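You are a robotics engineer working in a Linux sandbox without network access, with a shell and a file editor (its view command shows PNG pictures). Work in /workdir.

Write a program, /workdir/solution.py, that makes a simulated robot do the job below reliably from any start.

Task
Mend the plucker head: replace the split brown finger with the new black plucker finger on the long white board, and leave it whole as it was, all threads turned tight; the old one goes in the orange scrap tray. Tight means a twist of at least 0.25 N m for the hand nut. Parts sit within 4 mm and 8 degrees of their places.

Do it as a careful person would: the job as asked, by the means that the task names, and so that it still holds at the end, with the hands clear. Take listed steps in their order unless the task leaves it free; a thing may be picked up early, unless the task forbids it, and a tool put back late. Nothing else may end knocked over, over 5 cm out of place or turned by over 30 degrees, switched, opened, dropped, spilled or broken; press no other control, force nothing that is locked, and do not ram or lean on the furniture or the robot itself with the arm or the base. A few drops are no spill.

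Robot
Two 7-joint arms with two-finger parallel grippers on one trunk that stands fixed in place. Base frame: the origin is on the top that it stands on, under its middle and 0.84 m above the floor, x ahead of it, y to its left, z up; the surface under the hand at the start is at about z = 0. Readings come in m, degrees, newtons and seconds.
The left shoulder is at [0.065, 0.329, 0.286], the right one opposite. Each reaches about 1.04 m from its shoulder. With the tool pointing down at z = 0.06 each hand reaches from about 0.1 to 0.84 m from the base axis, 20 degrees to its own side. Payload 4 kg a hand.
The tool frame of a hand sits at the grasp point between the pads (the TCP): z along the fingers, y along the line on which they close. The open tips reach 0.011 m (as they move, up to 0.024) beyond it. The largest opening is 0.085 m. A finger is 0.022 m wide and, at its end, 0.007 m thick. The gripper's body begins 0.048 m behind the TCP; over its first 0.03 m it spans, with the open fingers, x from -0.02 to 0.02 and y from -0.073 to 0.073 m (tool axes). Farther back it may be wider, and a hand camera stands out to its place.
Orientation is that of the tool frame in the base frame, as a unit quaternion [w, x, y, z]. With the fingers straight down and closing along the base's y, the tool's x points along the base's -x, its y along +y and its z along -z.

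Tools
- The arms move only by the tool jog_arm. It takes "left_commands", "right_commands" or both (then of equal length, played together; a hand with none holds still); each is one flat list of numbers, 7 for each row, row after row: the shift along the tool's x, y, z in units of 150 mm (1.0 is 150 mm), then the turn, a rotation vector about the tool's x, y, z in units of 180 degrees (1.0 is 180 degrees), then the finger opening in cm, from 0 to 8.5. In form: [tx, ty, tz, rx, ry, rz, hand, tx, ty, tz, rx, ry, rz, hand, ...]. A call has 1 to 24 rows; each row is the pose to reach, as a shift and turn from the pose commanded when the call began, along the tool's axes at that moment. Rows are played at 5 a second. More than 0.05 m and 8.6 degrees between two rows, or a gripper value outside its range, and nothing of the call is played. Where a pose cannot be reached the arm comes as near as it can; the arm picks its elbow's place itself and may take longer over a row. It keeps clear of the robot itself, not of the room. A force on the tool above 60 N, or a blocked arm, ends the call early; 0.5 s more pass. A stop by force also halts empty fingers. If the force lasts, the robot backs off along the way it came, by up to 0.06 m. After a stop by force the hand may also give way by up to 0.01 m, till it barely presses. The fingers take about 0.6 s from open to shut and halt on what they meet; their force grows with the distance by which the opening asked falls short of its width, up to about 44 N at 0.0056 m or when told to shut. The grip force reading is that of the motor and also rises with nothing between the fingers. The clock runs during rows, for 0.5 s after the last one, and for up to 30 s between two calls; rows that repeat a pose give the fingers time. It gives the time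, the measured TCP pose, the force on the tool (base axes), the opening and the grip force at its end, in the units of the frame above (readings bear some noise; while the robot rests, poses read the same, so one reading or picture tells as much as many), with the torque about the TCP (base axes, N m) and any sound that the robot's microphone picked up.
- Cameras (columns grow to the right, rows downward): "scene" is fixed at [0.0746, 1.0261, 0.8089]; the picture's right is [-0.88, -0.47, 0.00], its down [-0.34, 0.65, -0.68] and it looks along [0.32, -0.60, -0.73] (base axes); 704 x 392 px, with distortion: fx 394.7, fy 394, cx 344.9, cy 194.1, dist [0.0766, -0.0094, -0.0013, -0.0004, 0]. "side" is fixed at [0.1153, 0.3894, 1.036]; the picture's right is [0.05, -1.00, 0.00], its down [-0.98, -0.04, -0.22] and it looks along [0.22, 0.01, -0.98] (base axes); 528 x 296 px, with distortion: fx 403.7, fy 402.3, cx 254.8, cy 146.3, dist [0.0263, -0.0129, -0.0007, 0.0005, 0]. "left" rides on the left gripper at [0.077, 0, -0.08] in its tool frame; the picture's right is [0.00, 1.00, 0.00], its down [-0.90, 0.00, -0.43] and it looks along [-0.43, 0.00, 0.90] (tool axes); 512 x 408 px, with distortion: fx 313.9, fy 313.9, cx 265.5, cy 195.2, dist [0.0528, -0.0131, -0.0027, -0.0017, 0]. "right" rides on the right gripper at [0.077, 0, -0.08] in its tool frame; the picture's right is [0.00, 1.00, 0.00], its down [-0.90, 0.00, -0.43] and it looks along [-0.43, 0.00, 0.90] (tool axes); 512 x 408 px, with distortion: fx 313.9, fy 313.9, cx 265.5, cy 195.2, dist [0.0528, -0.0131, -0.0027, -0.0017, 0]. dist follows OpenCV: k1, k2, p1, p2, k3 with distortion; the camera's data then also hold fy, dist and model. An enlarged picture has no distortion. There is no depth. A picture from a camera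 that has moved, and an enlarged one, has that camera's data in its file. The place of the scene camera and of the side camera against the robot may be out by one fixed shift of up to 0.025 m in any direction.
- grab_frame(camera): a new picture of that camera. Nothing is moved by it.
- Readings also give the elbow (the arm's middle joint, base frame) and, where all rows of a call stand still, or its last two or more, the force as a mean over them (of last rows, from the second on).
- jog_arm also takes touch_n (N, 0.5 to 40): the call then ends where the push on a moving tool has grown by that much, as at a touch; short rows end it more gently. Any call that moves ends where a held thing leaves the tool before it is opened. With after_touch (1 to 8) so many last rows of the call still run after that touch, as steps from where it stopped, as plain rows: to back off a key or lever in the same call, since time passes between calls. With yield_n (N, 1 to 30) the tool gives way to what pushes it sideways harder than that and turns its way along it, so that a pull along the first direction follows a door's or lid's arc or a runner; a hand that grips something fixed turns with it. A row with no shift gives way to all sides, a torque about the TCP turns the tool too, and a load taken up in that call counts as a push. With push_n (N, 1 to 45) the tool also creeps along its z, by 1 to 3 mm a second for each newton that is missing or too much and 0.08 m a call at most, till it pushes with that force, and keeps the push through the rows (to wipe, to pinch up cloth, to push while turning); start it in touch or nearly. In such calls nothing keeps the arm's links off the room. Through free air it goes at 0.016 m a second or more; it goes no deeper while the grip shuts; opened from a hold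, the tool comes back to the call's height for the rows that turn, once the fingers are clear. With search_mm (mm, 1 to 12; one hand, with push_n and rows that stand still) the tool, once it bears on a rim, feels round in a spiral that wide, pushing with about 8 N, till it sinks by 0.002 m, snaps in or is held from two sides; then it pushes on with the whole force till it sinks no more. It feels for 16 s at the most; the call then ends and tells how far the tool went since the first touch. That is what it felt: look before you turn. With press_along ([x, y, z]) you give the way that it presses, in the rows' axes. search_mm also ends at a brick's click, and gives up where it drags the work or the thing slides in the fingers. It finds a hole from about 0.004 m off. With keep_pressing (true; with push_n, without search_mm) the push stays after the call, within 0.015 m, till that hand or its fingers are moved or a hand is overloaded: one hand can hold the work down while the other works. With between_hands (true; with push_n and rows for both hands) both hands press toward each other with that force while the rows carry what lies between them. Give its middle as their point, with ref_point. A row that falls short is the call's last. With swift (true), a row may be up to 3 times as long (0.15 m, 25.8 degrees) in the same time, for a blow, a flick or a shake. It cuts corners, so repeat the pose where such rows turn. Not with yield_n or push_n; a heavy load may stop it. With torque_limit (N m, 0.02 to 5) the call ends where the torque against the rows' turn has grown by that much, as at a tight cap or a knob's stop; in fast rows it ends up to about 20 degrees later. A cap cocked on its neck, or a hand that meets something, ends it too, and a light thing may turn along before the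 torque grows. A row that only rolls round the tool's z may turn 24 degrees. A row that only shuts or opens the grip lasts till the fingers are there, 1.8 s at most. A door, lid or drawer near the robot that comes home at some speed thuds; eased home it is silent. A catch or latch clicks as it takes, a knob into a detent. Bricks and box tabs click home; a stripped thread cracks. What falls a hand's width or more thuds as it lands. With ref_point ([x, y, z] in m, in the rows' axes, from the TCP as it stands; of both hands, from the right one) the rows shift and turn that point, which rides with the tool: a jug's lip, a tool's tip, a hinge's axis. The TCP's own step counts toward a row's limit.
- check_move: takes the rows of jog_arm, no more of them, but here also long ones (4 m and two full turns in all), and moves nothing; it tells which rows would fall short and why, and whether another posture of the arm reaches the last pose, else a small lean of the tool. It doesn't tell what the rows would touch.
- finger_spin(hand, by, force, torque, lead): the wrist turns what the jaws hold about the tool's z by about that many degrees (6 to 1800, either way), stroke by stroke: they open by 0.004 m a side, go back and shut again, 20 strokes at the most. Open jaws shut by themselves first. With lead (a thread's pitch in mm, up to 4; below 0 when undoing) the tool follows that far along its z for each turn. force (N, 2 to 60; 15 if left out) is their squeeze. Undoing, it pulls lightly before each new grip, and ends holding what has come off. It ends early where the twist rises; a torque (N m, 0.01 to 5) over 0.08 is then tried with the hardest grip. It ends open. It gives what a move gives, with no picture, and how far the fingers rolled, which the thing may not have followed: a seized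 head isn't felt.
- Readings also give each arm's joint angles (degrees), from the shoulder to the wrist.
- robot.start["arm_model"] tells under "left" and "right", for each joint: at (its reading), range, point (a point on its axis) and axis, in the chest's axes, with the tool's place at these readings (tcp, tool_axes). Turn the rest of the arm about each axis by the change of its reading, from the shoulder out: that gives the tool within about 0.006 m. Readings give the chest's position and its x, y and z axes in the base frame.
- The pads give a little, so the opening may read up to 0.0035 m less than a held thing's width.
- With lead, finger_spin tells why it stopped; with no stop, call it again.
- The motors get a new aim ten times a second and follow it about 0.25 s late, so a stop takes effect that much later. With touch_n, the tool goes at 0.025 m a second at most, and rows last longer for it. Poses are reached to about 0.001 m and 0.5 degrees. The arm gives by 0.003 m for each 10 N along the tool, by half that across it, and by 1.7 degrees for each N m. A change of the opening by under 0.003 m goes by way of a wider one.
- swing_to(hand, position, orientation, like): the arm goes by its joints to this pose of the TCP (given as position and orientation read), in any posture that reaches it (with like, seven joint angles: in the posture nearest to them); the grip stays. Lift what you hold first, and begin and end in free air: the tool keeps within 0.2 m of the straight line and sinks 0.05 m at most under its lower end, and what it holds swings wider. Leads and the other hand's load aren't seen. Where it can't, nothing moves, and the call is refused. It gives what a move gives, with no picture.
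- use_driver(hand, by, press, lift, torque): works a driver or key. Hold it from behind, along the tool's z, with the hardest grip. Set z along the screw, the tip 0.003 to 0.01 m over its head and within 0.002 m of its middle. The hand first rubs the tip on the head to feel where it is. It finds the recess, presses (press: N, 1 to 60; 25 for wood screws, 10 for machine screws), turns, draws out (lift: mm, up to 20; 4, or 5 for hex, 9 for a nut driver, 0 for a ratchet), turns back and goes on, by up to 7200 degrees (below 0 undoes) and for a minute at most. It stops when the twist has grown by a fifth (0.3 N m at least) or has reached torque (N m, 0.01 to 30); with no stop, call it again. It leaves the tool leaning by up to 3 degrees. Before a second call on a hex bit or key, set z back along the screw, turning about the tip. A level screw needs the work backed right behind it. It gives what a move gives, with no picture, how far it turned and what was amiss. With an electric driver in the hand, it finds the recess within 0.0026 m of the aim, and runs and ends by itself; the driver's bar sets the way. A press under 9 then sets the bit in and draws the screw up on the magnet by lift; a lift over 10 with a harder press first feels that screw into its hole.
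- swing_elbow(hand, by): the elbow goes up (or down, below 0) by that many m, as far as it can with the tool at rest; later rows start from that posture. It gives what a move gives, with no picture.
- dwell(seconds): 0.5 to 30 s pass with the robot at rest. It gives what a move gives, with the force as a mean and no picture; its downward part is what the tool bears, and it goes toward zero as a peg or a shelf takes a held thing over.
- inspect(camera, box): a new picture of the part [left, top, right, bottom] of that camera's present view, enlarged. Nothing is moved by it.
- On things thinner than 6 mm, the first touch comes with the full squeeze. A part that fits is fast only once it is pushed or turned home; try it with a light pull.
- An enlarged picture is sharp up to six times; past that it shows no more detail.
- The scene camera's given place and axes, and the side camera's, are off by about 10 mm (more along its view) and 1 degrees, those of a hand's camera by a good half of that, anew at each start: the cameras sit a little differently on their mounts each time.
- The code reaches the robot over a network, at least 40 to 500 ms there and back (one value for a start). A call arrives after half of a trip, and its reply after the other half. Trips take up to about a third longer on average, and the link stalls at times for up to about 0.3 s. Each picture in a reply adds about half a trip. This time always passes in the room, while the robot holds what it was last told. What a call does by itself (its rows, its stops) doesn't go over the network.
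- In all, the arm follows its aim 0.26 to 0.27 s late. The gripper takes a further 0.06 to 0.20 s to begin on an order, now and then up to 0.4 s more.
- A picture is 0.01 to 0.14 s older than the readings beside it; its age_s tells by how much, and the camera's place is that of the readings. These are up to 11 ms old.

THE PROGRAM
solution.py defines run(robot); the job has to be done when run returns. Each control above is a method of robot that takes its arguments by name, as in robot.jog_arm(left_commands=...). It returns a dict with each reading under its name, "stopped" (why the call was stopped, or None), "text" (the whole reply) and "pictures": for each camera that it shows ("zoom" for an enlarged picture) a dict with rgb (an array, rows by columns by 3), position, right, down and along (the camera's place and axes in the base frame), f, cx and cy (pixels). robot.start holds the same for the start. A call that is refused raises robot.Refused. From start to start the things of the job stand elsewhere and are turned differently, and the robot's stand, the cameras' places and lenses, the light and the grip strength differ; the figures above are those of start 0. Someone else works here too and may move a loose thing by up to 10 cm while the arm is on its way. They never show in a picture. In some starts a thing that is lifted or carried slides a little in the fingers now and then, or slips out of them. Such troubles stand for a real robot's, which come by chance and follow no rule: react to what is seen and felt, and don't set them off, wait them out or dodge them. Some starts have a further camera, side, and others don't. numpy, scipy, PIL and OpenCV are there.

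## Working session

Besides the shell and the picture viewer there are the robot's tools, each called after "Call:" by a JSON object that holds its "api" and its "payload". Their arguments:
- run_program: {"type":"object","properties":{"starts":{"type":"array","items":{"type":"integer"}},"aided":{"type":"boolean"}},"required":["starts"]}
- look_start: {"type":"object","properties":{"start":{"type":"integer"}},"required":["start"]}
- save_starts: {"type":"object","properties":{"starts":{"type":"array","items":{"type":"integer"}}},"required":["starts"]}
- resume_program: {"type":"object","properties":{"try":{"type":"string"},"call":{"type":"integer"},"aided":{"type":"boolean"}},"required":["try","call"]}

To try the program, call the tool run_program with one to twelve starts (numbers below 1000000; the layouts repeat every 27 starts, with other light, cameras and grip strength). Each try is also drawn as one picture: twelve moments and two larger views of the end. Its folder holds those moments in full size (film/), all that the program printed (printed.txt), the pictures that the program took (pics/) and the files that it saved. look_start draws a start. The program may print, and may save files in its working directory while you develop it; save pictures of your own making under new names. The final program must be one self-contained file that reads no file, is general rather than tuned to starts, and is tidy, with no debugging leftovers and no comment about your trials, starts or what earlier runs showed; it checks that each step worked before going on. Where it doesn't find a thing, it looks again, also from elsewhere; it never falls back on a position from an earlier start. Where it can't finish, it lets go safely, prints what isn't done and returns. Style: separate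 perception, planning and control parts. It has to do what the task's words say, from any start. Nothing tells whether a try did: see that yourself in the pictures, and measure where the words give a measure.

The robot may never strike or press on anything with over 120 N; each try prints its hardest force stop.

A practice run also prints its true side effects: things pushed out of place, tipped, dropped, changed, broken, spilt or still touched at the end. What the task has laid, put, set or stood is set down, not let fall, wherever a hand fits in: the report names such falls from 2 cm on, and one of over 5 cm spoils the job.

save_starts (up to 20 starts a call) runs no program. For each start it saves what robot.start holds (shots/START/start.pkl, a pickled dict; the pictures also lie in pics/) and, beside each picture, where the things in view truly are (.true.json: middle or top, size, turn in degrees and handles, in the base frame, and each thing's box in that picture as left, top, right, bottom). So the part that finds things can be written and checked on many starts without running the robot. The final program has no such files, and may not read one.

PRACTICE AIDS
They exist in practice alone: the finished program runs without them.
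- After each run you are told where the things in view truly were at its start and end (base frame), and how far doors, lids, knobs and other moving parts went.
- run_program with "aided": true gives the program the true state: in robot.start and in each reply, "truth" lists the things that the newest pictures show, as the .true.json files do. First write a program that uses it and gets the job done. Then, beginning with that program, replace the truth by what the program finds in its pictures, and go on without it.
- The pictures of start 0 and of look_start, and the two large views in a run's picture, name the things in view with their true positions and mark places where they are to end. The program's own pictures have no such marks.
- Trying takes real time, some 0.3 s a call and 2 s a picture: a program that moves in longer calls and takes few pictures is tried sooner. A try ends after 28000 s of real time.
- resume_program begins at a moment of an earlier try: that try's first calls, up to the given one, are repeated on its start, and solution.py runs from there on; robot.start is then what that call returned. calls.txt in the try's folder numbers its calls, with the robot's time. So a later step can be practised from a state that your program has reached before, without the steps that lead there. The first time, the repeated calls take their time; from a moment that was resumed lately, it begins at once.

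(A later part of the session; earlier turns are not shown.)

```bash
cd /workdir && cat src/c_plan.py src/d_arm.py
```

```text
# ======================================================================================
# Planning: what to do next, where to hold a part, and ways that the arm can go
# ======================================================================================

JAW_GAP = 0.011             # how much wider than a part the jaws open
WIDE_OPEN = 0.085
READY_JOINTS = np.array([0.0, -12, 0, 130, 0, 40, 0])
SHELF_HEIGHT = 0.44
LID_THICKNESS = 0.009       # allowed for whatever may lie on the tray's rim
SPINS = range(0, 360, 15)
ASIDE, IN_PLACE = "aside", "in its place"


def next_step(bench):
    """The part to move next and where it goes, or None when the job is done."""
    if not (bench.in_tray(OLD) and bench.fitted(NEW)):
        if bench.fitted(NUT, above=0.03):
            return NUT, ASIDE
        if bench.lies_on(PLATE, HUB):
            return PLATE, ASIDE
        return (NEW if bench.in_tray(OLD) else OLD), IN_PLACE
    if not bench.fitted(PLATE):
        return (NUT, ASIDE) if bench.lies_on(NUT, HUB) or bench.lies_on(NUT, PLATE) else (PLATE, IN_PLACE)
    return None if bench.fitted(NUT) and bench.tight else (NUT, IN_PLACE)


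def free_spins(part):
    """Turns about its own axis that make no difference to a part. The plate goes back as it was."""
    return (0,) if part is PLATE else SPINS


def shelf_front(y):
    """Shelves overhang the back of the counter, deeper on the left."""
    return np.interp(y, [0.40, 0.46], [0.430, 0.398])


def shelf_gap(points):
    return np.hypot((shelf_front(points[:, 1]) - points[:, 0]).clip(0), (SHELF_HEIGHT - points[:, 2]).clip(0)).min()


def wrist_limit(y):
    """How far ahead the wrist may come."""
    return shelf_front(y) - 0.053


def rise_needed(points, obstacles, beside, above):
    """How far the points must go up to pass upright cylinders (x, y, radius, top) with these margins."""
    near = np.linalg.norm(points[:, None, :2] - obstacles[:, :2], axis=-1) < obstacles[:, 2] + beside
    return max((np.where(near, obstacles[:, 3], -1) + above - points[:, 2:]).max(), 0)


@dataclass
class Posture:
    stance: np.ndarray
    joints: np.ndarray


@dataclass
class Way:
    ready: Posture      # the posture to swing into first, or None
    waypoints: list     # through free air
    end: Posture


class Body:
    """Points on the hand and on what it holds, in the tool frame. A held part is given room to slide."""

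    def __init__(self, width, part=None, grip=None):
        self.points = np.vstack([hand_points(width)] + ([grip.apply(part.points)] if part else []))
        self.headroom = 0.035 if part else 0.018


class ArmModel:
    """An arm's kinematics, to foresee how its joints will follow the tool."""

    def __init__(self, start, side):
        model = start["arm_model"][side]
        chest = Pose(np.array(start["chest position"]), np.array(start["chest axes"]).T)
        self.rest, self.range = np.array(model["at"]), np.array(model["range"])
        self.points, self.axes = chest.apply(model["point"]), np.array(model["axis"]) @ chest.R.T
        self.tool = chest @ Pose(np.array(model["tcp"]), Rotation.from_matrix(np.array(model["tool_axes"]).T).as_matrix())
        self.shoulder, self.hand_length = self.points[1], np.linalg.norm(self.tool.p - self.points[5])

    def forward(self, joints):
        """The tool's pose, and a point on and the direction of each joint's axis."""
        link, points, axes = Pose(), [], []
        for point, axis, angle in zip(self.points, self.axes, joints - self.rest):
            points.append(link.apply(point))
            axes.append(link.R @ axis)
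            turn = rotation(axis * angle)
            link = link @ Pose(point - turn @ point, turn)
        return link @ self.tool, np.array(points), np.array(axes)

    def wrist(self, tool):
        return tool.p - self.hand_length * tool.axis

    def outwards(self, place):
        return bearing(place - self.shoulder)

    def stance(self, tool):
        """The tool's stance with the wrist as little wound up as it can be."""
        return stance_of(tool, self.outwards(self.wrist(tool)))

    def ready(self, facing=0.0):
        """The arm unwound, its elbow up and its hand well above the bench."""
        joints = READY_JOINTS - facing * np.eye(7)[0]
        return Posture(self.stance(self.forward(joints)[0]), joints)

    def reaches(self, tool):
        wrist = self.wrist(tool)
        return (tool.tilt > 123 and 0.253 < np.linalg.norm(wrist - self.shoulder) < 0.7
                and wrist[0] <= wrist_limit(wrist[1]))

    def follow(self, posture, waypoints):
        """The posture after going through the waypoints, or None if a joint or the shelf forbids it."""
        stance, joints = posture.stance, posture.joints
        limits = np.maximum(self.range[:, 1] - 3, np.abs(joints) + 4)
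        for waypoint in waypoints:
            for stance in blend(stance, waypoint, 0.015, 5):
                goal, before = pose_of(stance), joints
                for _ in range(2):
                    tool, points, axes = self.forward(joints)
                    slopes = np.hstack([np.cross(axes, tool.p - points), axes])
                    error = np.r_[goal.p - tool.p, cv2.Rodrigues(goal.R @ tool.R.T)[0].ravel()]
                    joints = joints + np.degrees(slopes @ np.linalg.solve(slopes.T @ slopes + 1e-4 * np.eye(6), error))
                wrist = self.wrist(goal)
                strained = (np.abs(joints) > limits).any() or np.abs(joints - before).max() > 20
                cramped = (wrist[0] > wrist_limit(wrist[1]) + 0.006
                           or shelf_gap(np.linspace(points[3], wrist, 4)[:2]) < 0.078
                           or shelf_gap(np.linspace(wrist, goal.p, 7)[:4]) < 0.047)
                if strained or cramped:
                    return None
        return Posture(stance, joints)


class Planner:
    """Chooses holds, places and ways from what is known of the bench."""

    def __init__(self, arm, bench):
        self.arm, self.bench = arm, bench
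        self.missed = []    # tool poses at which a grasp has failed

    def obstacles(self, floor, but=()):
        """Upright cylinders (x, y, radius, top) round the floor, the arm's column and the known things."""
        rows = [[0, 0, 10, floor], [*self.arm.shoulder[:2], 0.06, 0.2]]
        for shape, pose in self.bench.things(but):
            for piece in map(pose.apply, shape.pieces):
                middle = piece.mean(0)[:2]
                rows.append([*middle, np.linalg.norm(piece[:, :2] - middle, axis=1).max(), piece[:, 2].max()])
        if self.bench.tray:
            rows += [[x, y, 0.005, self.bench.level + TRAY_RIM + LID_THICKNESS] for x, y in self.bench.tray.edge[::3]]
        return np.array(rows)

    def clear(self, stances, body, but=()):
        """The stances, each raised till the body is well clear of everything."""
        obstacles = self.obstacles(self.bench.level + 0.006, but)
        return [raised(stance, rise_needed(pose_of(stance).apply(body.points), obstacles, 0.018, body.headroom))
                for stance in stances]

    def routes(self, start, goal, body, but=()):
        """Lists of waypoints through free air to the clear stance over the goal, the lowest first."""
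        start, goal = self.clear([start, goal], body, but)
        line = blend(start, goal, 0.015, 6)
        heights = np.array(self.clear(line, body, but))[:, 2]
        if np.allclose(heights, line[:, 2]):
            yield [start, goal]
        for height in max(start[2], *heights) + np.array([0, 0.04, 0.09]):
            yield [start, raised(start, height - start[2]), raised(goal, height - goal[2]), goal]

    def way(self, posture, stances, body, but=(), down=False):
        """A way to above the first of the stances that the arm can get to, or come down into.

        If there is none from this posture, the way begins with a swing into a ready one.
        """
        stances = list(islice(stances, 8))
        for swing, goal in product((False, True), stances):
            ready = self.arm.ready(self.arm.outwards(self.arm.wrist(pose_of(goal)))) if swing else None
            start = ready or posture
            for waypoints in self.routes(start.stance, goal, body, but):
                end = self.arm.follow(start, waypoints + [goal] * down)
                if end:
                    return Way(ready, waypoints, end)
        return None

    def viewpoints(self, mount, target, distance, turn, leans, aside=0.0):
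        """Stances from which the camera sees the target, turned by so much from looking straight outwards."""
        for lean in leans:
            axes = tool_rotation(self.arm.outwards(target) + turn, lean)
            tool = Pose(target - axes @ mount.apply(distance * np.array([aside, -0.1, 1])), axes)
            wrist = self.arm.wrist(tool)
            tool.p[0] -= np.clip(wrist[0] + 0.004 - wrist_limit(wrist[1]), 0, 0.2 * distance)
            if self.arm.reaches(tool):
                yield self.arm.stance(tool)

    def holds(self, part, pose, grip, spins):
        """Stances in which the hand can hold the part in this pose with this grip, the best first."""
        tools = [pose.spun(spin) @ grip.inverse() for spin in spins]
        tools = [tool for tool in tools if abs(tool.R[2, 1]) < 0.3 and self.arm.reaches(tool)]
        if not tools:
            return []
        floor = min(self.bench.level, max(part.lowest(pose), self.bench.level - BOARD_THICKNESS))
        obstacles, hand = self.obstacles(floor, but=[part]), hand_points(part.width + JAW_GAP)
        choices = []
        for tool in tools:
            stance, points = self.arm.stance(tool), tool.apply(hand)
            tightness = sum(rise_needed(points, obstacles, beside, 0.001) > 0 for beside in (0.002, 0.005, 0.009))
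            wound = abs(stance[5] - self.arm.outwards(self.arm.wrist(tool)))
            if tightness < 3 and wound < 165:
                cost = tightness + wound / 90 + 6 * abs(tool.R[2, 1]) + 25 * self.bench.overhang(points)
                choices.append((cost, stance))
        return [stance for _, stance in sorted(choices, key=lambda pair: pair[0])]

    def placing(self, posture, part, grip, goals):
        """A way to hold the gripped part in the first of the goals that can be reached."""
        stances = (stance for goal in goals for stance in self.holds(part, goal, grip, free_spins(part))[:4])
        return self.way(posture, stances, Body(part.width, part, grip), but=[part], down=True)

    def grasping(self, posture, part, goals, slant):
        """A way to grasp the part so that it can then be brought to one of the goals."""
        pose = self.bench.parts[part]
        for grip in part.grips(slant):
            stances = [stance for stance in self.holds(part, pose, grip, SPINS)
                       if not any(alike(stance, other, 0.008, 16) for other in self.missed)]
            if stances and any(self.holds(part, goal, grip, SPINS) for goal in goals):
                way = self.way(posture, stances, Body(part.width + JAW_GAP), down=True)
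                if way and self.placing(way.end, part, pose_of(way.end.stance).inverse() @ pose, goals):
                    return way
        return None

    def spots(self, part):
        """Free places on the board to set a part down, the best first. The roomiest is kept for the plate."""
        places = np.c_[self.bench.room[:, :2], np.full(len(self.bench.room), self.bench.level)]
        known = self.obstacles(0, but=[part])[1:]
        apart = (np.linalg.norm(places[:, None, :2] - known[:, :2], axis=-1) - known[:, 2]).min(1)
        room = np.minimum(self.bench.room[:, 2], apart)
        reach = np.linalg.norm((places - self.arm.shoulder)[:, :2], axis=1)
        from_hub = np.linalg.norm(places - self.bench.hub.p, axis=1)
        usable = (reach > 0.25) & (from_hub < 0.3) & (places[:, 0] < wrist_limit(places[:, 1]) - 0.01)
        if part is PLATE:
            usable &= (apart > part.radius + 0.006) & (room > 0.7 * part.radius)
            merit = room.clip(0, 0.12) - 0.1 * from_hub
        else:
            if self.bench.lies_on(PLATE, HUB):
                kept = places[np.argmax(room * usable)]
                room = np.minimum(room, np.linalg.norm(places - kept, axis=1) - PLATE.radius)
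            usable &= room > 0.035
            merit = room.clip(0, 0.065) - 0.1 * from_hub
        chosen = []
        for place in places[usable][np.argsort(-merit[usable])]:
            if len(chosen) < 5 and all(level_distance(place, other) > 0.04 for other in chosen):
                chosen.append(place)
        return chosen

    def places(self, part):
        """Poses in which the part is where the job wants it. The split finger goes in as flat as it can."""
        if part is not OLD:
            return [self.bench.seat(part)]
        floor = np.r_[self.bench.tray.middle, self.bench.level + TRAY_FLOOR]
        tilts = (OLD.lying, 55, 40) if self.bench.tray.depth(floor) > 0.045 else ()
        return [OLD.resting(floor, attitude(tilt, self.arm.outwards(floor) + 180 + way))
                for tilt, way in [*product(tilts, (0, -30, 30, -60, 60, 180, 120, -120)), (0, 0)]]

    def upright_rests(self, part):
        return [part.resting(spot, attitude(0, self.bench.hub.spin)) for spot in self.spots(part)]

    def lying_rests(self, part):
        """Poses on its side from which the part can be taken up again and stood upright."""
        if part is PLATE:
            return []
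        grips = [grip for grip in part.grips(55) if grip.tilt < 128]

        def handy(pose):
            if self.bench.overhang(pose.apply([0.09 * UP])):
                return False
            stances = (stance for grip in grips for stance in self.holds(part, pose, grip, (0, 180)))
            return self.way(self.arm.ready(), islice(stances, 2), Body(part.width + JAW_GAP), but=[part], down=True)

        poses = (part.resting(spot, attitude(part.lying, way)) for spot in self.spots(part) for way in range(0, 360, 30))
        return list(islice(filter(handy, poses), 8))


# ======================================================================================
# Control: moving the arm, and the things it does by feel
# ======================================================================================

MOST_ROWS = 24
TIGHTENING_TORQUE = 0.45    # N m; the job asks for at least 0.25


class Arm:
    """One arm, moved in stances of the base frame."""

    def __init__(self, robot, side):
        self.robot, self.side, self.reading = robot, side, robot.start
        self.model = ArmModel(robot.start, side)
        self.opening = min(self.width, WIDE_OPEN)
        self.load = None    # the part that should be in the jaws

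    def _read(self, name):
        return np.array(self.reading[f"{self.side}_{name}"])

    @property
    def width(self):
        return float(self._read("gripper_width"))

    @property
    def tool(self):
        w, x, y, z = self._read("orientation")
        return Pose(self._read("position"), Rotation.from_quat([x, y, z, w]).as_matrix())

    @property
    def joints(self):
        return self._read("joint angles")

    @property
    def stance(self):
        joints, outwards = self.joints, bearing(self.model.wrist(self.tool) - self.model.shoulder)
        return stance_of(self.tool, outwards - joints[6] - joints[4] * np.cos(np.radians(joints[5])))

    @property
    def posture(self):
        return Posture(self.stance, self.joints)

    def picture(self):
        return self.robot.grab_frame(camera=self.side)["pictures"][self.side]["rgb"]

    def _call(self, tool, **arguments):
        """Use one of the robot's tools; returns why it stopped early, if it did."""
        try:
            self.reading = getattr(self.robot, tool)(**arguments)
        except self.robot.Refused as refusal:
            raise Setback(f"{tool} was refused: {refusal}") from refusal
        stopped = self.reading["stopped"] or ""
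        if self.load and (self.width < 0.6 * self.load.width or "left the tool" in stopped):
            part, self.load = self.load, None
            raise Setback(f"the {part.name} slipped out of the jaws")
        return stopped

    def _play(self, stances, **options):
        here, rows = self.tool.inverse(), []
        for stance in stances:
            row = here @ pose_of(stance)
            rows += [*row.p / 0.15, *rotation_vector(row.R) / 180, 100 * self.opening]
        return self._call("jog_arm", **{f"{self.side}_commands": [float(number) for number in rows]}, **options)

    def move(self, goal, step=0.035, **limits):
        """Go straight to the stance. With a limit on force or torque, returns whether that ended the move."""
        stances = blend(self.stance, goal, step)
        for first in range(0, len(stances), MOST_ROWS):
            stopped = self._play(stances[first:first + MOST_ROWS], **limits)
            if stopped and limits and "blocked" not in stopped:
                return True
            if stopped:
                raise Setback(stopped)
        return False

    def make_sure_of(self, goal, within):
        if np.linalg.norm(goal[:3] - self.tool.p) > within:
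            raise Setback("the arm fell short")

    def settle(self, goal):
        """Take out the small error that a move leaves."""
        for _ in range(3):
            if np.linalg.norm(goal[:3] - self.tool.p) > 0.0008:
                self.move(self.stance + 0.85 * (goal - self.stance))
        self.make_sure_of(goal, 0.003)

    def line_up(self, goal):
        """Settle straight above the stance."""
        self.settle(raised(goal, self.tool.p[2] - goal[2]))

    def feel(self, height, force):
        """Go slowly up or down to the height; returns whether something was met on the way."""
        return self.move(raised(self.stance, height - self.tool.p[2]), step=0.004, touch_n=force)

    def grip(self, opening):
        self.opening = opening
        self._play([self.stance])

    def let_go(self):
        self.load = None
        self.grip(min(self.width + JAW_GAP, WIDE_OPEN))

    def swing(self, posture):
        tool = pose_of(posture.stance)
        x, y, z, w = Rotation.from_matrix(tool.R).as_quat().tolist()
        stopped = self._call("swing_to", hand=self.side, position=tool.p.tolist(), orientation=[w, x, y, z],
                             like=posture.joints.tolist())
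        if stopped:
            raise Setback(stopped)

    def _downwards(self):
        return (self.tool.R.T @ -UP).tolist()

    def feel_for_hole(self):
        """Press the held part down and circle with it till it sinks in."""
        self._play([self.stance] * 2, push_n=8, search_mm=4, press_along=self._downwards())

    def held_fast(self):
        """Whether what the jaws hold resists a light pull."""
        return self.move(raised(self.stance, 0.006), step=0.0015, touch_n=7)

    def _spin(self, by, **options):
        """Turn the nut along its thread, stroke by stroke; the jaws are open afterwards unless it came off."""
        self.load = None
        stopped = self._call("finger_spin", hand=self.side, by=by, lead=float(np.sign(by)) * 1000 * THREAD_PITCH,
                             force=25, **options)
        self.opening = 0.0 if "still held" in stopped else self.width
        return stopped

    def unscrew(self, seat_height):
        """Undo the nut between the shut jaws till it comes away. seat_height is the TCP's when it is tight."""
        for _ in range(7):
            if not self.held_fast():
                return
            loose = self.tool.p[2] > seat_height + 0.003
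            self._spin(-1800, **({"torque": 0.3} if loose else {}))
            self.grip(0)
            self.load = NUT
        self.let_go()
        raise Setback("the nut does not come off")

    def start_thread(self):
        """Turn the held nut on the stud's end, pressing lightly, till its thread has caught."""
        for _ in range(3):
            start = self.stance
            for _ in range(2):
                self._play(blend(self.stance, self.stance - [0, 0, 0, 0, 0, 90], 1), push_n=5, torque_limit=0.3)
            if self.held_fast():
                return
            self.feel(start[2] - 0.002, 3)
            self.let_go()
            self.move(start)
            self.grip(0)
            self.load = NUT
        raise Setback("the nut's thread does not catch")

    def tighten(self):
        """Run the nut down till the twist has risen to the tightening torque."""
        for _ in range(7):
            if "rose to the torque" in self._spin(1800, torque=TIGHTENING_TORQUE):
                return
        raise Setback("the nut does not come tight")
```

```bash
cd /workdir && cat src/e_job.py; cat suffix.py; cat build.sh
```

```text
# ======================================================================================
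# The job: look, choose a step, do it, and look again
# ======================================================================================

MOST_STEPS = 30
MOST_REPEATS = 4    # of one and the same setback


class Job:
    def __init__(self, robot):
        self.robot, self.arm, self.bench = robot, Arm(robot, "left"), Bench()
        self.camera = Camera(robot.start["pictures"]["left"], self.arm.tool)
        self.planner = Planner(self.arm.model, self.bench)
        self.grip = None        # pose of the held part in the tool frame
        self.last_seen = {}     # where to look first for a part whose pose is not known

    # ---- Getting about

    def go(self, way):
        if way.ready:
            self.get_ready(way.ready)
        for passed, waypoint in zip([self.arm.stance] + way.waypoints, way.waypoints):
            if not alike(waypoint, self.arm.stance, 0.004, 2):
                self.arm.make_sure_of(passed, 0.012)
                self.arm.move(waypoint)

    def travel(self, stances):
        """Go through free air to the first of the stances that can be reached, or clear above it."""
        arm = self.arm
        way = self.planner.way(arm.posture, stances, Body(max(arm.width, arm.opening), arm.load, self.grip))
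        if way:
            self.go(way)
        return way is not None

    def get_ready(self, posture=None):
        """Rise, draw back from the shelves and unwind the arm."""
        arm = self.arm
        posture = posture or arm.model.ready()
        if arm.tool.p[2] < 0.135:
            arm.move(raised(arm.stance, 0.14 - arm.tool.p[2]))
        back, up = np.clip([arm.model.wrist(arm.tool)[0] - 0.31, 0.22 - arm.tool.p[2]], 0, [0.06, 0.1])
        if back + up > 0.015:
            arm.move(raised(arm.stance, up) - [back, 0, 0, 0, 0, 0])
        if np.abs(arm.joints - posture.joints).max() > 5:
            try:
                arm.swing(posture)
            except Setback:
                arm.move(posture.stance)

    def park_idle_arm(self):
        """Draw the right hand back to its own side."""
        idle = Arm(self.robot, "right")
        idle.move(np.r_[0.30, min(idle.tool.p[1], -0.3), max(idle.tool.p[2], 0.33), idle.stance[3:]])

    # ---- Looking

    def look(self):
        return View(self.camera, self.arm.picture(), self.arm.tool, self.arm.width)

    def look_at(self, target, distance, angles):
        """Views of the target, one for each (turn, leans, aside) that the arm can reach."""
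        if self.arm.opening < WIDE_OPEN:
            self.arm.grip(WIDE_OPEN)
        return [self.look() for angle in angles
                if self.travel(self.planner.viewpoints(self.camera.mount, target, distance, *angle))]

    def look_closely(self, target, distance):
        """Two views of the target from its two sides."""
        return self.look_at(target, distance, [(0, (8, 20, 32, 44, -8, -20), aside) for aside in (-0.25, 0.25)])

    def look_round(self, target):
        """Views of the target from all the sides that the arm can get to."""
        return self.look_at(target, 0.25, [(-80, (-12, 0), 0), (-40, (15,), 0), (0, (0, 10), 0),
                                           (40, (15,), 0), (80, (-12, 0), 0)])

    def look_over_bench(self, wide=False):
        """Views along the board; wide ones take in the counter before and behind it."""
        self.get_ready()
        targets = [(0.38, y) for y in (0.12, 0.33, 0.54, 0.75)]
        if wide:
            targets = [(0.5, y) for y in (0.05, 0.3, 0.55, 0.8)] + [(0.24, y) for y in (0.8, 0.55, 0.3, 0.05)]
        return [view for x, y in targets for view in self.look_at(
            np.array([x, y, 0]), 0.36, [(-0.6 * self.arm.model.outwards([x, y, 0]), (24, 10, 36, 0), 0)])]

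    def shows(self, views, part):
        """Whether the views still show the part where it is thought to be."""
        sights = [Sight(view, part.colour, self.bench.things(but=[part])) for view in views]
        return match(part, self.bench.parts[part], sights) > FAIR_MATCH

    def find_head(self):
        """Find the whole head and its split finger, and fit the camera's mount on the way."""
        for wide in (False, True):
            views = self.look_over_bench(wide)
            head = find_whole_head(views, self.bench.level)
            if head is not None:
                break
        else:
            raise Setback("the plucker head is not in sight")
        close = self.look_round(head + PLATE.seat * UP)
        head = calibrate(self.camera, views + close, head)
        hub = find_hub(close, self.bench, Pose(head), covered=True)
        odd = hub and odd_sockets(close, hub, covered=True)
        if not odd:
            raise Setback("the split finger is not in sight")
        self.bench.hub = hub.spun(45 * odd[0])
        self.bench.parts.update({part: self.bench.seat(part) for part in (OLD, PLATE, NUT)})
        return views

    def check_head(self):
        """Look at the head again: where it stands, what is on it, and which socket lacks a black finger."""
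        bench = self.bench
        on_head = [part for part in (PLATE, NUT, OLD, NEW) if bench.lies_on(part, HUB)]
        covered = bench.fitted(PLATE)
        self.get_ready()
        for distance in (0.25, 0.38, 0.25):
            views = self.look_closely(bench.hub.p + 0.05 * UP, distance)
            hub = find_hub(views, bench, bench.hub, covered)
            if hub:
                shift, moved = hub @ bench.hub.inverse(), level_distance(hub.p, bench.hub.p)
                bench.hub = hub
                bench.parts.update({part: shift @ bench.parts[part] for part in on_head})
                if distance < 0.3 and moved < 0.02:
                    break
        if hub is None:
            raise Setback("the head is not where it was")
        odd = odd_sockets(views, hub, covered)
        if odd and 0 not in odd and (covered or not bench.lies_on(NUT, HUB)):
            bench.hub = hub.spun(45 * odd[0])
            bench.parts.update({part: bench.seat(part) for part in on_head if part is OLD})
        for part in on_head:
            hidden = covered and part in (OLD, NEW) and bench.fitted(part)
            if not hidden and not self.spot(part, views, bench.parts[part]):
                self.forget(part)
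            if bench.fitted(part):
                bench.parts[part] = bench.seat(part)

    def forget(self, part):
        if part in self.bench.parts:
            self.last_seen[part] = self.bench.parts.pop(part)

    def spot(self, part, views, expected):
        """Note the part's pose if the views show it; returns that pose."""
        found = find_part(part, views, self.bench, expected)
        if not found:
            return None
        turned = wrap(found[0].spin - self.bench.hub.spin)
        self.bench.parts[part] = found[0].spun(wrap(turned, 45) - turned) if part is PLATE else found[0]
        return self.bench.parts[part]

    def guesses(self, part, views):
        """Poses where the part may be: where it was last, then from ever wider looks."""
        if part in self.last_seen:
            yield self.last_seen[part]
        yield from find_part(part, views or self.look_over_bench(), self.bench)[:3]
        self.get_ready()
        yield from find_part(part, self.look_round(self.bench.hub.p + 0.05 * UP), self.bench)[:2]
        yield from find_part(part, self.look_over_bench(wide=True), self.bench)[:3]

    def locate(self, part, views=None):
        """Find a part's exact pose from close by."""
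        self.forget(part)
        for guess in self.guesses(part, views):
            for _ in range(2):
                close = self.look_closely(guess.p, 0.2 + 0.6 * part.radius)
                pose = self.spot(part, close, guess) if len(close) > 1 else None
                if pose is None:
                    break
                if level_distance(pose.p, guess.p) < 0.04:
                    return
                self.forget(part)
                guess = pose
        if part is OLD and self.bench.within_tray(self.last_seen[OLD]):
            self.bench.parts[OLD] = self.last_seen[OLD]    # laid there by touch, and hard to make out on orange
            return
        raise Setback(f"the {part.name} is not to be found")

    def take_stock(self):
        """Bring all that is known up to date."""
        bench = self.bench
        first = bench.hub is None
        views = self.find_head() if first else self.look_over_bench()
        bench.room = measure_room(views, bench.level)
        bench.tray = (find_tray(views, bench.level) or bench.tray
                      or find_tray(self.look_over_bench(wide=True), bench.level))
        if bench.tray is None:
            raise Setback("the scrap tray is not in sight")
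        for part in list(bench.parts):
            if not bench.lies_on(part, HUB) and not self.shows(views, part):
                self.forget(part)
        if PLATE not in bench.parts:
            self.locate(PLATE, views)
        if not first and (bench.fitted(PLATE) or not bench.lies_on(PLATE, HUB)):
            self.check_head()
        for part in (PLATE, NUT, NEW, OLD):
            if part not in bench.parts:
                self.locate(part, views)

    # ---- Handling

    def look_at_grip(self):
        """See whether the held part has slid between the pads."""
        self.grip = check_grip(self.arm.load, self.grip, self.look(), self.bench) or self.grip

    def grasp(self, part, way):
        """Come down over the part, make sure that it is still there, and shut the jaws on it."""
        arm, pose, stance = self.arm, self.bench.parts[part], way.end.stance
        arm.grip(part.width + JAW_GAP)
        self.go(way)
        arm.line_up(stance)
        if not self.shows([self.look()], part):
            raise Setback(f"the {part.name} is not where it was")
        self.planner.missed.append(stance)
        if not arm.feel(stance[2], 3):
            arm.settle(stance)
        elif arm.tool.p[2] < stance[2] + 0.004:
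            arm.settle(raised(stance, arm.tool.p[2] + 0.0015 - stance[2]))
        else:
            raise Setback(f"the hand met something on its way down to the {part.name}")
        self.forget(part)
        arm.grip(0)
        if abs(arm.width - part.width) > 0.006:
            raise Setback(f"the jaws did not close on the {part.name} as they should")
        self.planner.missed.pop()
        self.grip = arm.tool.inverse() @ pose
        self.grip.p[1] = 0
        arm.load = part

    def lift(self, slowly):
        """Raise the held part clear of everything, feeling for a snag on the first stretch."""
        if self.arm.feel(self.arm.tool.p[2] + slowly, 10):
            part = self.arm.load
            self.arm.let_go()
            raise Setback(f"the {part.name} is stuck")
        self.travel([self.arm.stance])
        self.look_at_grip()

    def bring(self, goals):
        """Carry the held part till it is clear above the first goal that can be reached; returns the stance there."""
        for arrived in (False, True):
            way = self.planner.placing(self.arm.posture, self.arm.load, self.grip, goals)
            if way is None:
                raise Setback(f"there is no way to set the {self.arm.load.name} down")
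            self.go(way)
            if not arrived:
                self.look_at_grip()
        self.arm.line_up(way.end.stance)
        return way.end.stance

    def release(self):
        """Let go of the held part and get clear of it. Off the head, it is to be looked at anew."""
        part = self.arm.load
        self.bench.parts[part] = self.arm.tool @ self.grip
        self.arm.let_go()
        self.travel([self.arm.stance])
        if not self.bench.lies_on(part, HUB):
            self.forget(part)

    def set_down(self, goals):
        """Lower the held part till it touches, and let go of it."""
        stance = self.bring(goals)
        if not self.arm.feel(stance[2] - 0.025, 3) or self.arm.tool.p[2] > stance[2] + 0.015:
            raise Setback(f"the {self.arm.load.name} did not come to rest")
        self.release()

    def insert(self, depth):
        """Slide the held part down towards its seat till only `depth` is left of the way."""
        arm, part = self.arm, self.arm.load
        for _ in range(3):
            stance = self.bring([self.bench.seat(part)])
            if not arm.feel(stance[2] + part.entry + 0.005, 4):
                arm.line_up(stance)
                met = arm.feel(stance[2] + depth - 0.008, 4)
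                if met and arm.tool.p[2] > stance[2] + depth + 0.004:
                    arm.feel_for_hole()
                if met and arm.tool.p[2] < stance[2] + depth + 0.005:
                    return
            self.lift(max(stance[2] + part.entry - arm.tool.p[2], 0) + 0.004)
        raise Setback(f"the {part.name} does not go in")

    def seat_held_part(self):
        """Put the held part where the job wants it."""
        part = self.arm.load
        if part is OLD:
            self.set_down(self.planner.places(OLD))
        elif part is NUT:
            self.insert(THREAD_LENGTH)
            self.arm.start_thread()
            self.tighten_nut()
        else:
            self.insert(0)
            self.release()

    def tighten_nut(self):
        self.arm.tighten()
        self.bench.tight = True
        self.bench.parts[NUT] = self.bench.seat(NUT)
        self.travel([self.arm.stance])

    def move_part(self, part, where):
        """Take a part to where it should go, or else to a rest from which the next hold will get it there."""
        bench, planner = self.bench, self.planner
        on_stud, on_head = part is NUT and bench.fitted(NUT, above=0.02), bench.lies_on(part, HUB)
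        choices = [(planner.places, {NUT: 0, OLD: 180}.get(part, 35))] if where is IN_PLACE else []
        for goals_of, slant in choices + [(planner.upright_rests, 60), (planner.lying_rests, 180)]:
            way = planner.grasping(self.arm.posture, part, goals_of(part), 0 if on_stud else slant)
            if way:
                break
        else:
            planner.missed.clear()
            if part is NUT and bench.fitted(PLATE) and not on_stud:
                return self.move_part(PLATE, ASIDE)
            raise Setback(f"there is no way to take hold of the {part.name}")
        self.grasp(part, way)
        if on_stud:
            was_tight, bench.tight = bench.tight, False
            if where is IN_PLACE and not was_tight and self.arm.held_fast():
                return self.tighten_nut()
            self.arm.unscrew((bench.seat(NUT) @ self.grip.inverse()).p[2])
        self.lift(part.entry if on_head else 0.008)
        if goals_of == planner.places:
            self.seat_held_part()
        else:
            self.set_down(goals_of(part))

    # ---- The whole

    def recover(self):
        """After a setback: set down what is still held, and get the hand clear."""
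        part = self.arm.load
        if part:
            try:
                self.lift(0.008)
                self.set_down(self.planner.upright_rests(part) + self.planner.lying_rests(part))
            except Setback:
                if self.arm.load:
                    self.arm.feel(self.bench.level, 3)
                    self.release()
        else:
            self.arm.let_go()
        self.get_ready()

    def undone(self):
        """What the job still lacks."""
        bench = self.bench
        if bench.hub is None or bench.tray is None:
            return ["the head and the tray are not both found"]
        return [text for done, text in ((bench.in_tray(OLD), "the split finger is not in the tray"),
                                        (bench.fitted(NEW), "the new finger is not fitted"),
                                        (bench.fitted(PLATE), "the plate is not on"),
                                        (bench.fitted(NUT) and bench.tight, "the nut is not tight")) if not done]

    def run(self):
        self.park_idle_arm()
        setbacks, trouble = Counter(), False
        for _ in range(MOST_STEPS):
            try:
                if trouble:
                    self.recover()
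                self.take_stock()
                trouble, step = False, next_step(self.bench)
                if step is None:
                    break
                part, where = step
                print(f"Putting the {part.name} {where}.")
                if not self.bench.lies_on(part, HUB):
                    self.locate(part)
                self.move_part(part, where)
            except Setback as setback:
                print(f"Setback: {setback}.")
                trouble = True
                setbacks[str(setback)] += 1
                if setbacks[str(setback)] == MOST_REPEATS:
                    break
        try:
            self.recover()
        except Setback as setback:
            print(f"The hand could not be drawn clear: {setback}.")
        lacking = self.undone()
        print("Not done: " + "; ".join(lacking) + "." if lacking else "The plucker head is mended.")


def run(robot):
    Job(robot).run()


# ---------------------------------------------------------------- development only
import pickle, time, traceback, functools
np.set_printoptions(suppress=True, precision=1, linewidth=250)
LOG = open('log.txt', 'w'); SHOTS = open('shots.pkl', 'wb'); DEV = dict(n=0, depth=0, truth=None, setbacks=0, calls=0)
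NAMES = {'split brown finger': OLD, 'black plucker finger': NEW, 'hand nut': NUT, 'finger plate': PLATE, 'plucker hub': HUB}
def log(*a): print(' ' * DEV['depth'], *a, file=LOG); LOG.flush()
def fmt(x):
    if isinstance(x, Pose): return f'<{x.p*1000} t{x.tilt:.1f}>{bearing(x.axis):.0f} s{x.spin:.0f}>'
    if isinstance(x, Way): return ('READY ' if x.ready else '') + fmt(x.end.stance)
    if isinstance(x, Posture): return ''
    if isinstance(x, Tray): return f'tray {x.middle*1000} {x.depth(x.middle)*1000:.0f}'
    if isinstance(x, Shape): return x.name
    if isinstance(x, np.ndarray): return str(np.r_[x[:3] * 1000, x[3:]])
    if isinstance(x, (list, tuple)): return '[' + ', '.join(fmt(i) for i in x[:3]) + (f' ..{len(x)}]' if len(x) > 3 else ']')
    if isinstance(x, View): return f'v{x.n}'
    if isinstance(x, float): return f'{x:.4f}'
    return str(x)[:40]
def true(part, near=None):
    c = [t for t in DEV['truth'] or [] if NAMES.get(t['name']) is part and 'centre' in t]
    if part is NEW:
        ring = [np.array([.37, .33]) + 0.068 * heading(22.5 + 45 * k)[:2] for k in range(8) if k != 3]
        c = [t for t in c if min(np.hypot(*(np.array(t['centre'][:2]) - r)) for r in ring) > 0.008 or t['centre'][2] > 0.07]
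    return [(t['centre'], t['tilt'], t['yaw']) for t in c]
_call0 = Arm._call
def _call(self, tool, **a):
    DEV['calls'] += 1
    try: return _call0(self, tool, **a)
    finally:
        r = self.reading; k = self.side
        rows = len(a.get(k + '_commands', [])) // 7
        log('#%d' % DEV['calls'], tool, rows or '', {x: y for x, y in a.items() if x in ('touch_n', 'push_n', 'search_mm', 'by', 'torque', 'torque_limit')} or '', 't', r['t'], fmt(self.stance), 'w', self.width, 'F', r[k + '_ft_force'], 'J', self.joints.round().astype(int), (r['stopped'] or '')[:90])
Arm._call = _call
def picture(self):
    DEV['calls'] += 1
    r = self.robot.grab_frame(camera=self.side); DEV['truth'] = r.get('truth'); DEV['pic'] = r['pictures'][self.side]
    return DEV['pic']['rgb']
Arm.picture = picture
_look0 = Job.look
def look(self):
    v = _look0(self); v.n = DEV['n']; DEV['n'] += 1; b = self.bench; pr = lambda p: p and (p.p, p.R)
    pickle.dump(dict(n=v.n, pic=DEV['pic'], p=v.tool.p, R=v.tool.R, w=self.arm.width, truth=DEV['truth'], mount=pr(self.camera.mount), hub=pr(b.hub), tray=b.tray and b.tray.cells,
                     parts={k.name: pr(p) for k, p in b.parts.items()}, load=self.arm.load and self.arm.load.name, grip=pr(self.grip)), SHOTS); SHOTS.flush()
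    log('#%d' % DEV['calls'], 'LOOK', v.n); return v
Job.look = look
def traced(owner, name, after=None):
    f = getattr(owner, name) if owner else globals()[name]
    @functools.wraps(f)
    def g(*a, **k):
        args = [x for x in a if not isinstance(x, (Job, Arm, Planner, Bench, Camera))]
        if owner in (Job, Arm): log('>', name, *map(fmt, args))
        DEV['depth'] += 1; t = time.time()
        try: out = f(*a, **k)
        except Setback as e:
            log('SETBACK', e); raise
        finally: DEV['depth'] -= 1
        if owner not in (Job, Arm): log('=', name, *map(fmt, args), '->', fmt(out), f'({time.time() - t:.1f}s)')
        if after: after(out, *a)
        return out
    setattr(owner, name, g) if owner else globals().__setitem__(name, g)
def fit_log(out, part, views, bench, *a):
    log('  TRUE', true(part), 'match', [round(match(part, p, [Sight(v, part.colour, bench.things(but=[part])) for v in views]), 2) for p in out])
def grip_log(out, part, grip, view, bench): log('  TRUE', true(part), 'was', fmt(view.tool @ grip), 'now', out and fmt(view.tool @ out))
for n in 'get_ready look_over_bench find_head check_head locate grasp lift bring release set_down insert move_part recover take_stock'.split(): traced(Job, n)
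for n in 'unscrew start_thread tighten feel_for_hole'.split(): traced(Arm, n)
for n in 'find_whole_head calibrate find_tray odd_sockets'.split(): traced(None, n)
traced(None, 'find_hub', lambda *a: log('  TRUE', true(HUB)))
traced(None, 'find_part', fit_log); traced(None, 'check_grip', grip_log)
traced(Planner, 'grasping')
_recover0 = Job.recover
class Enough(Exception): pass
def recover(self):
    DEV['setbacks'] += 1
    if DEV['setbacks'] > MOST_SETBACKS: raise Enough
    _recover0(self)
Job.recover = recover
MOST_SETBACKS = 5
_run0 = run
def run(robot):
    try: _run0(robot)
    except Enough: print('ENOUGH')
    except Exception:
        log(traceback.format_exc()); print(traceback.format_exc()[-500:])
#!/bin/bash
cd /workdir; cat src/[a-e]_*.py "$@" > solution.py; python3 -m py_compile solution.py && wc -l solution.py
```

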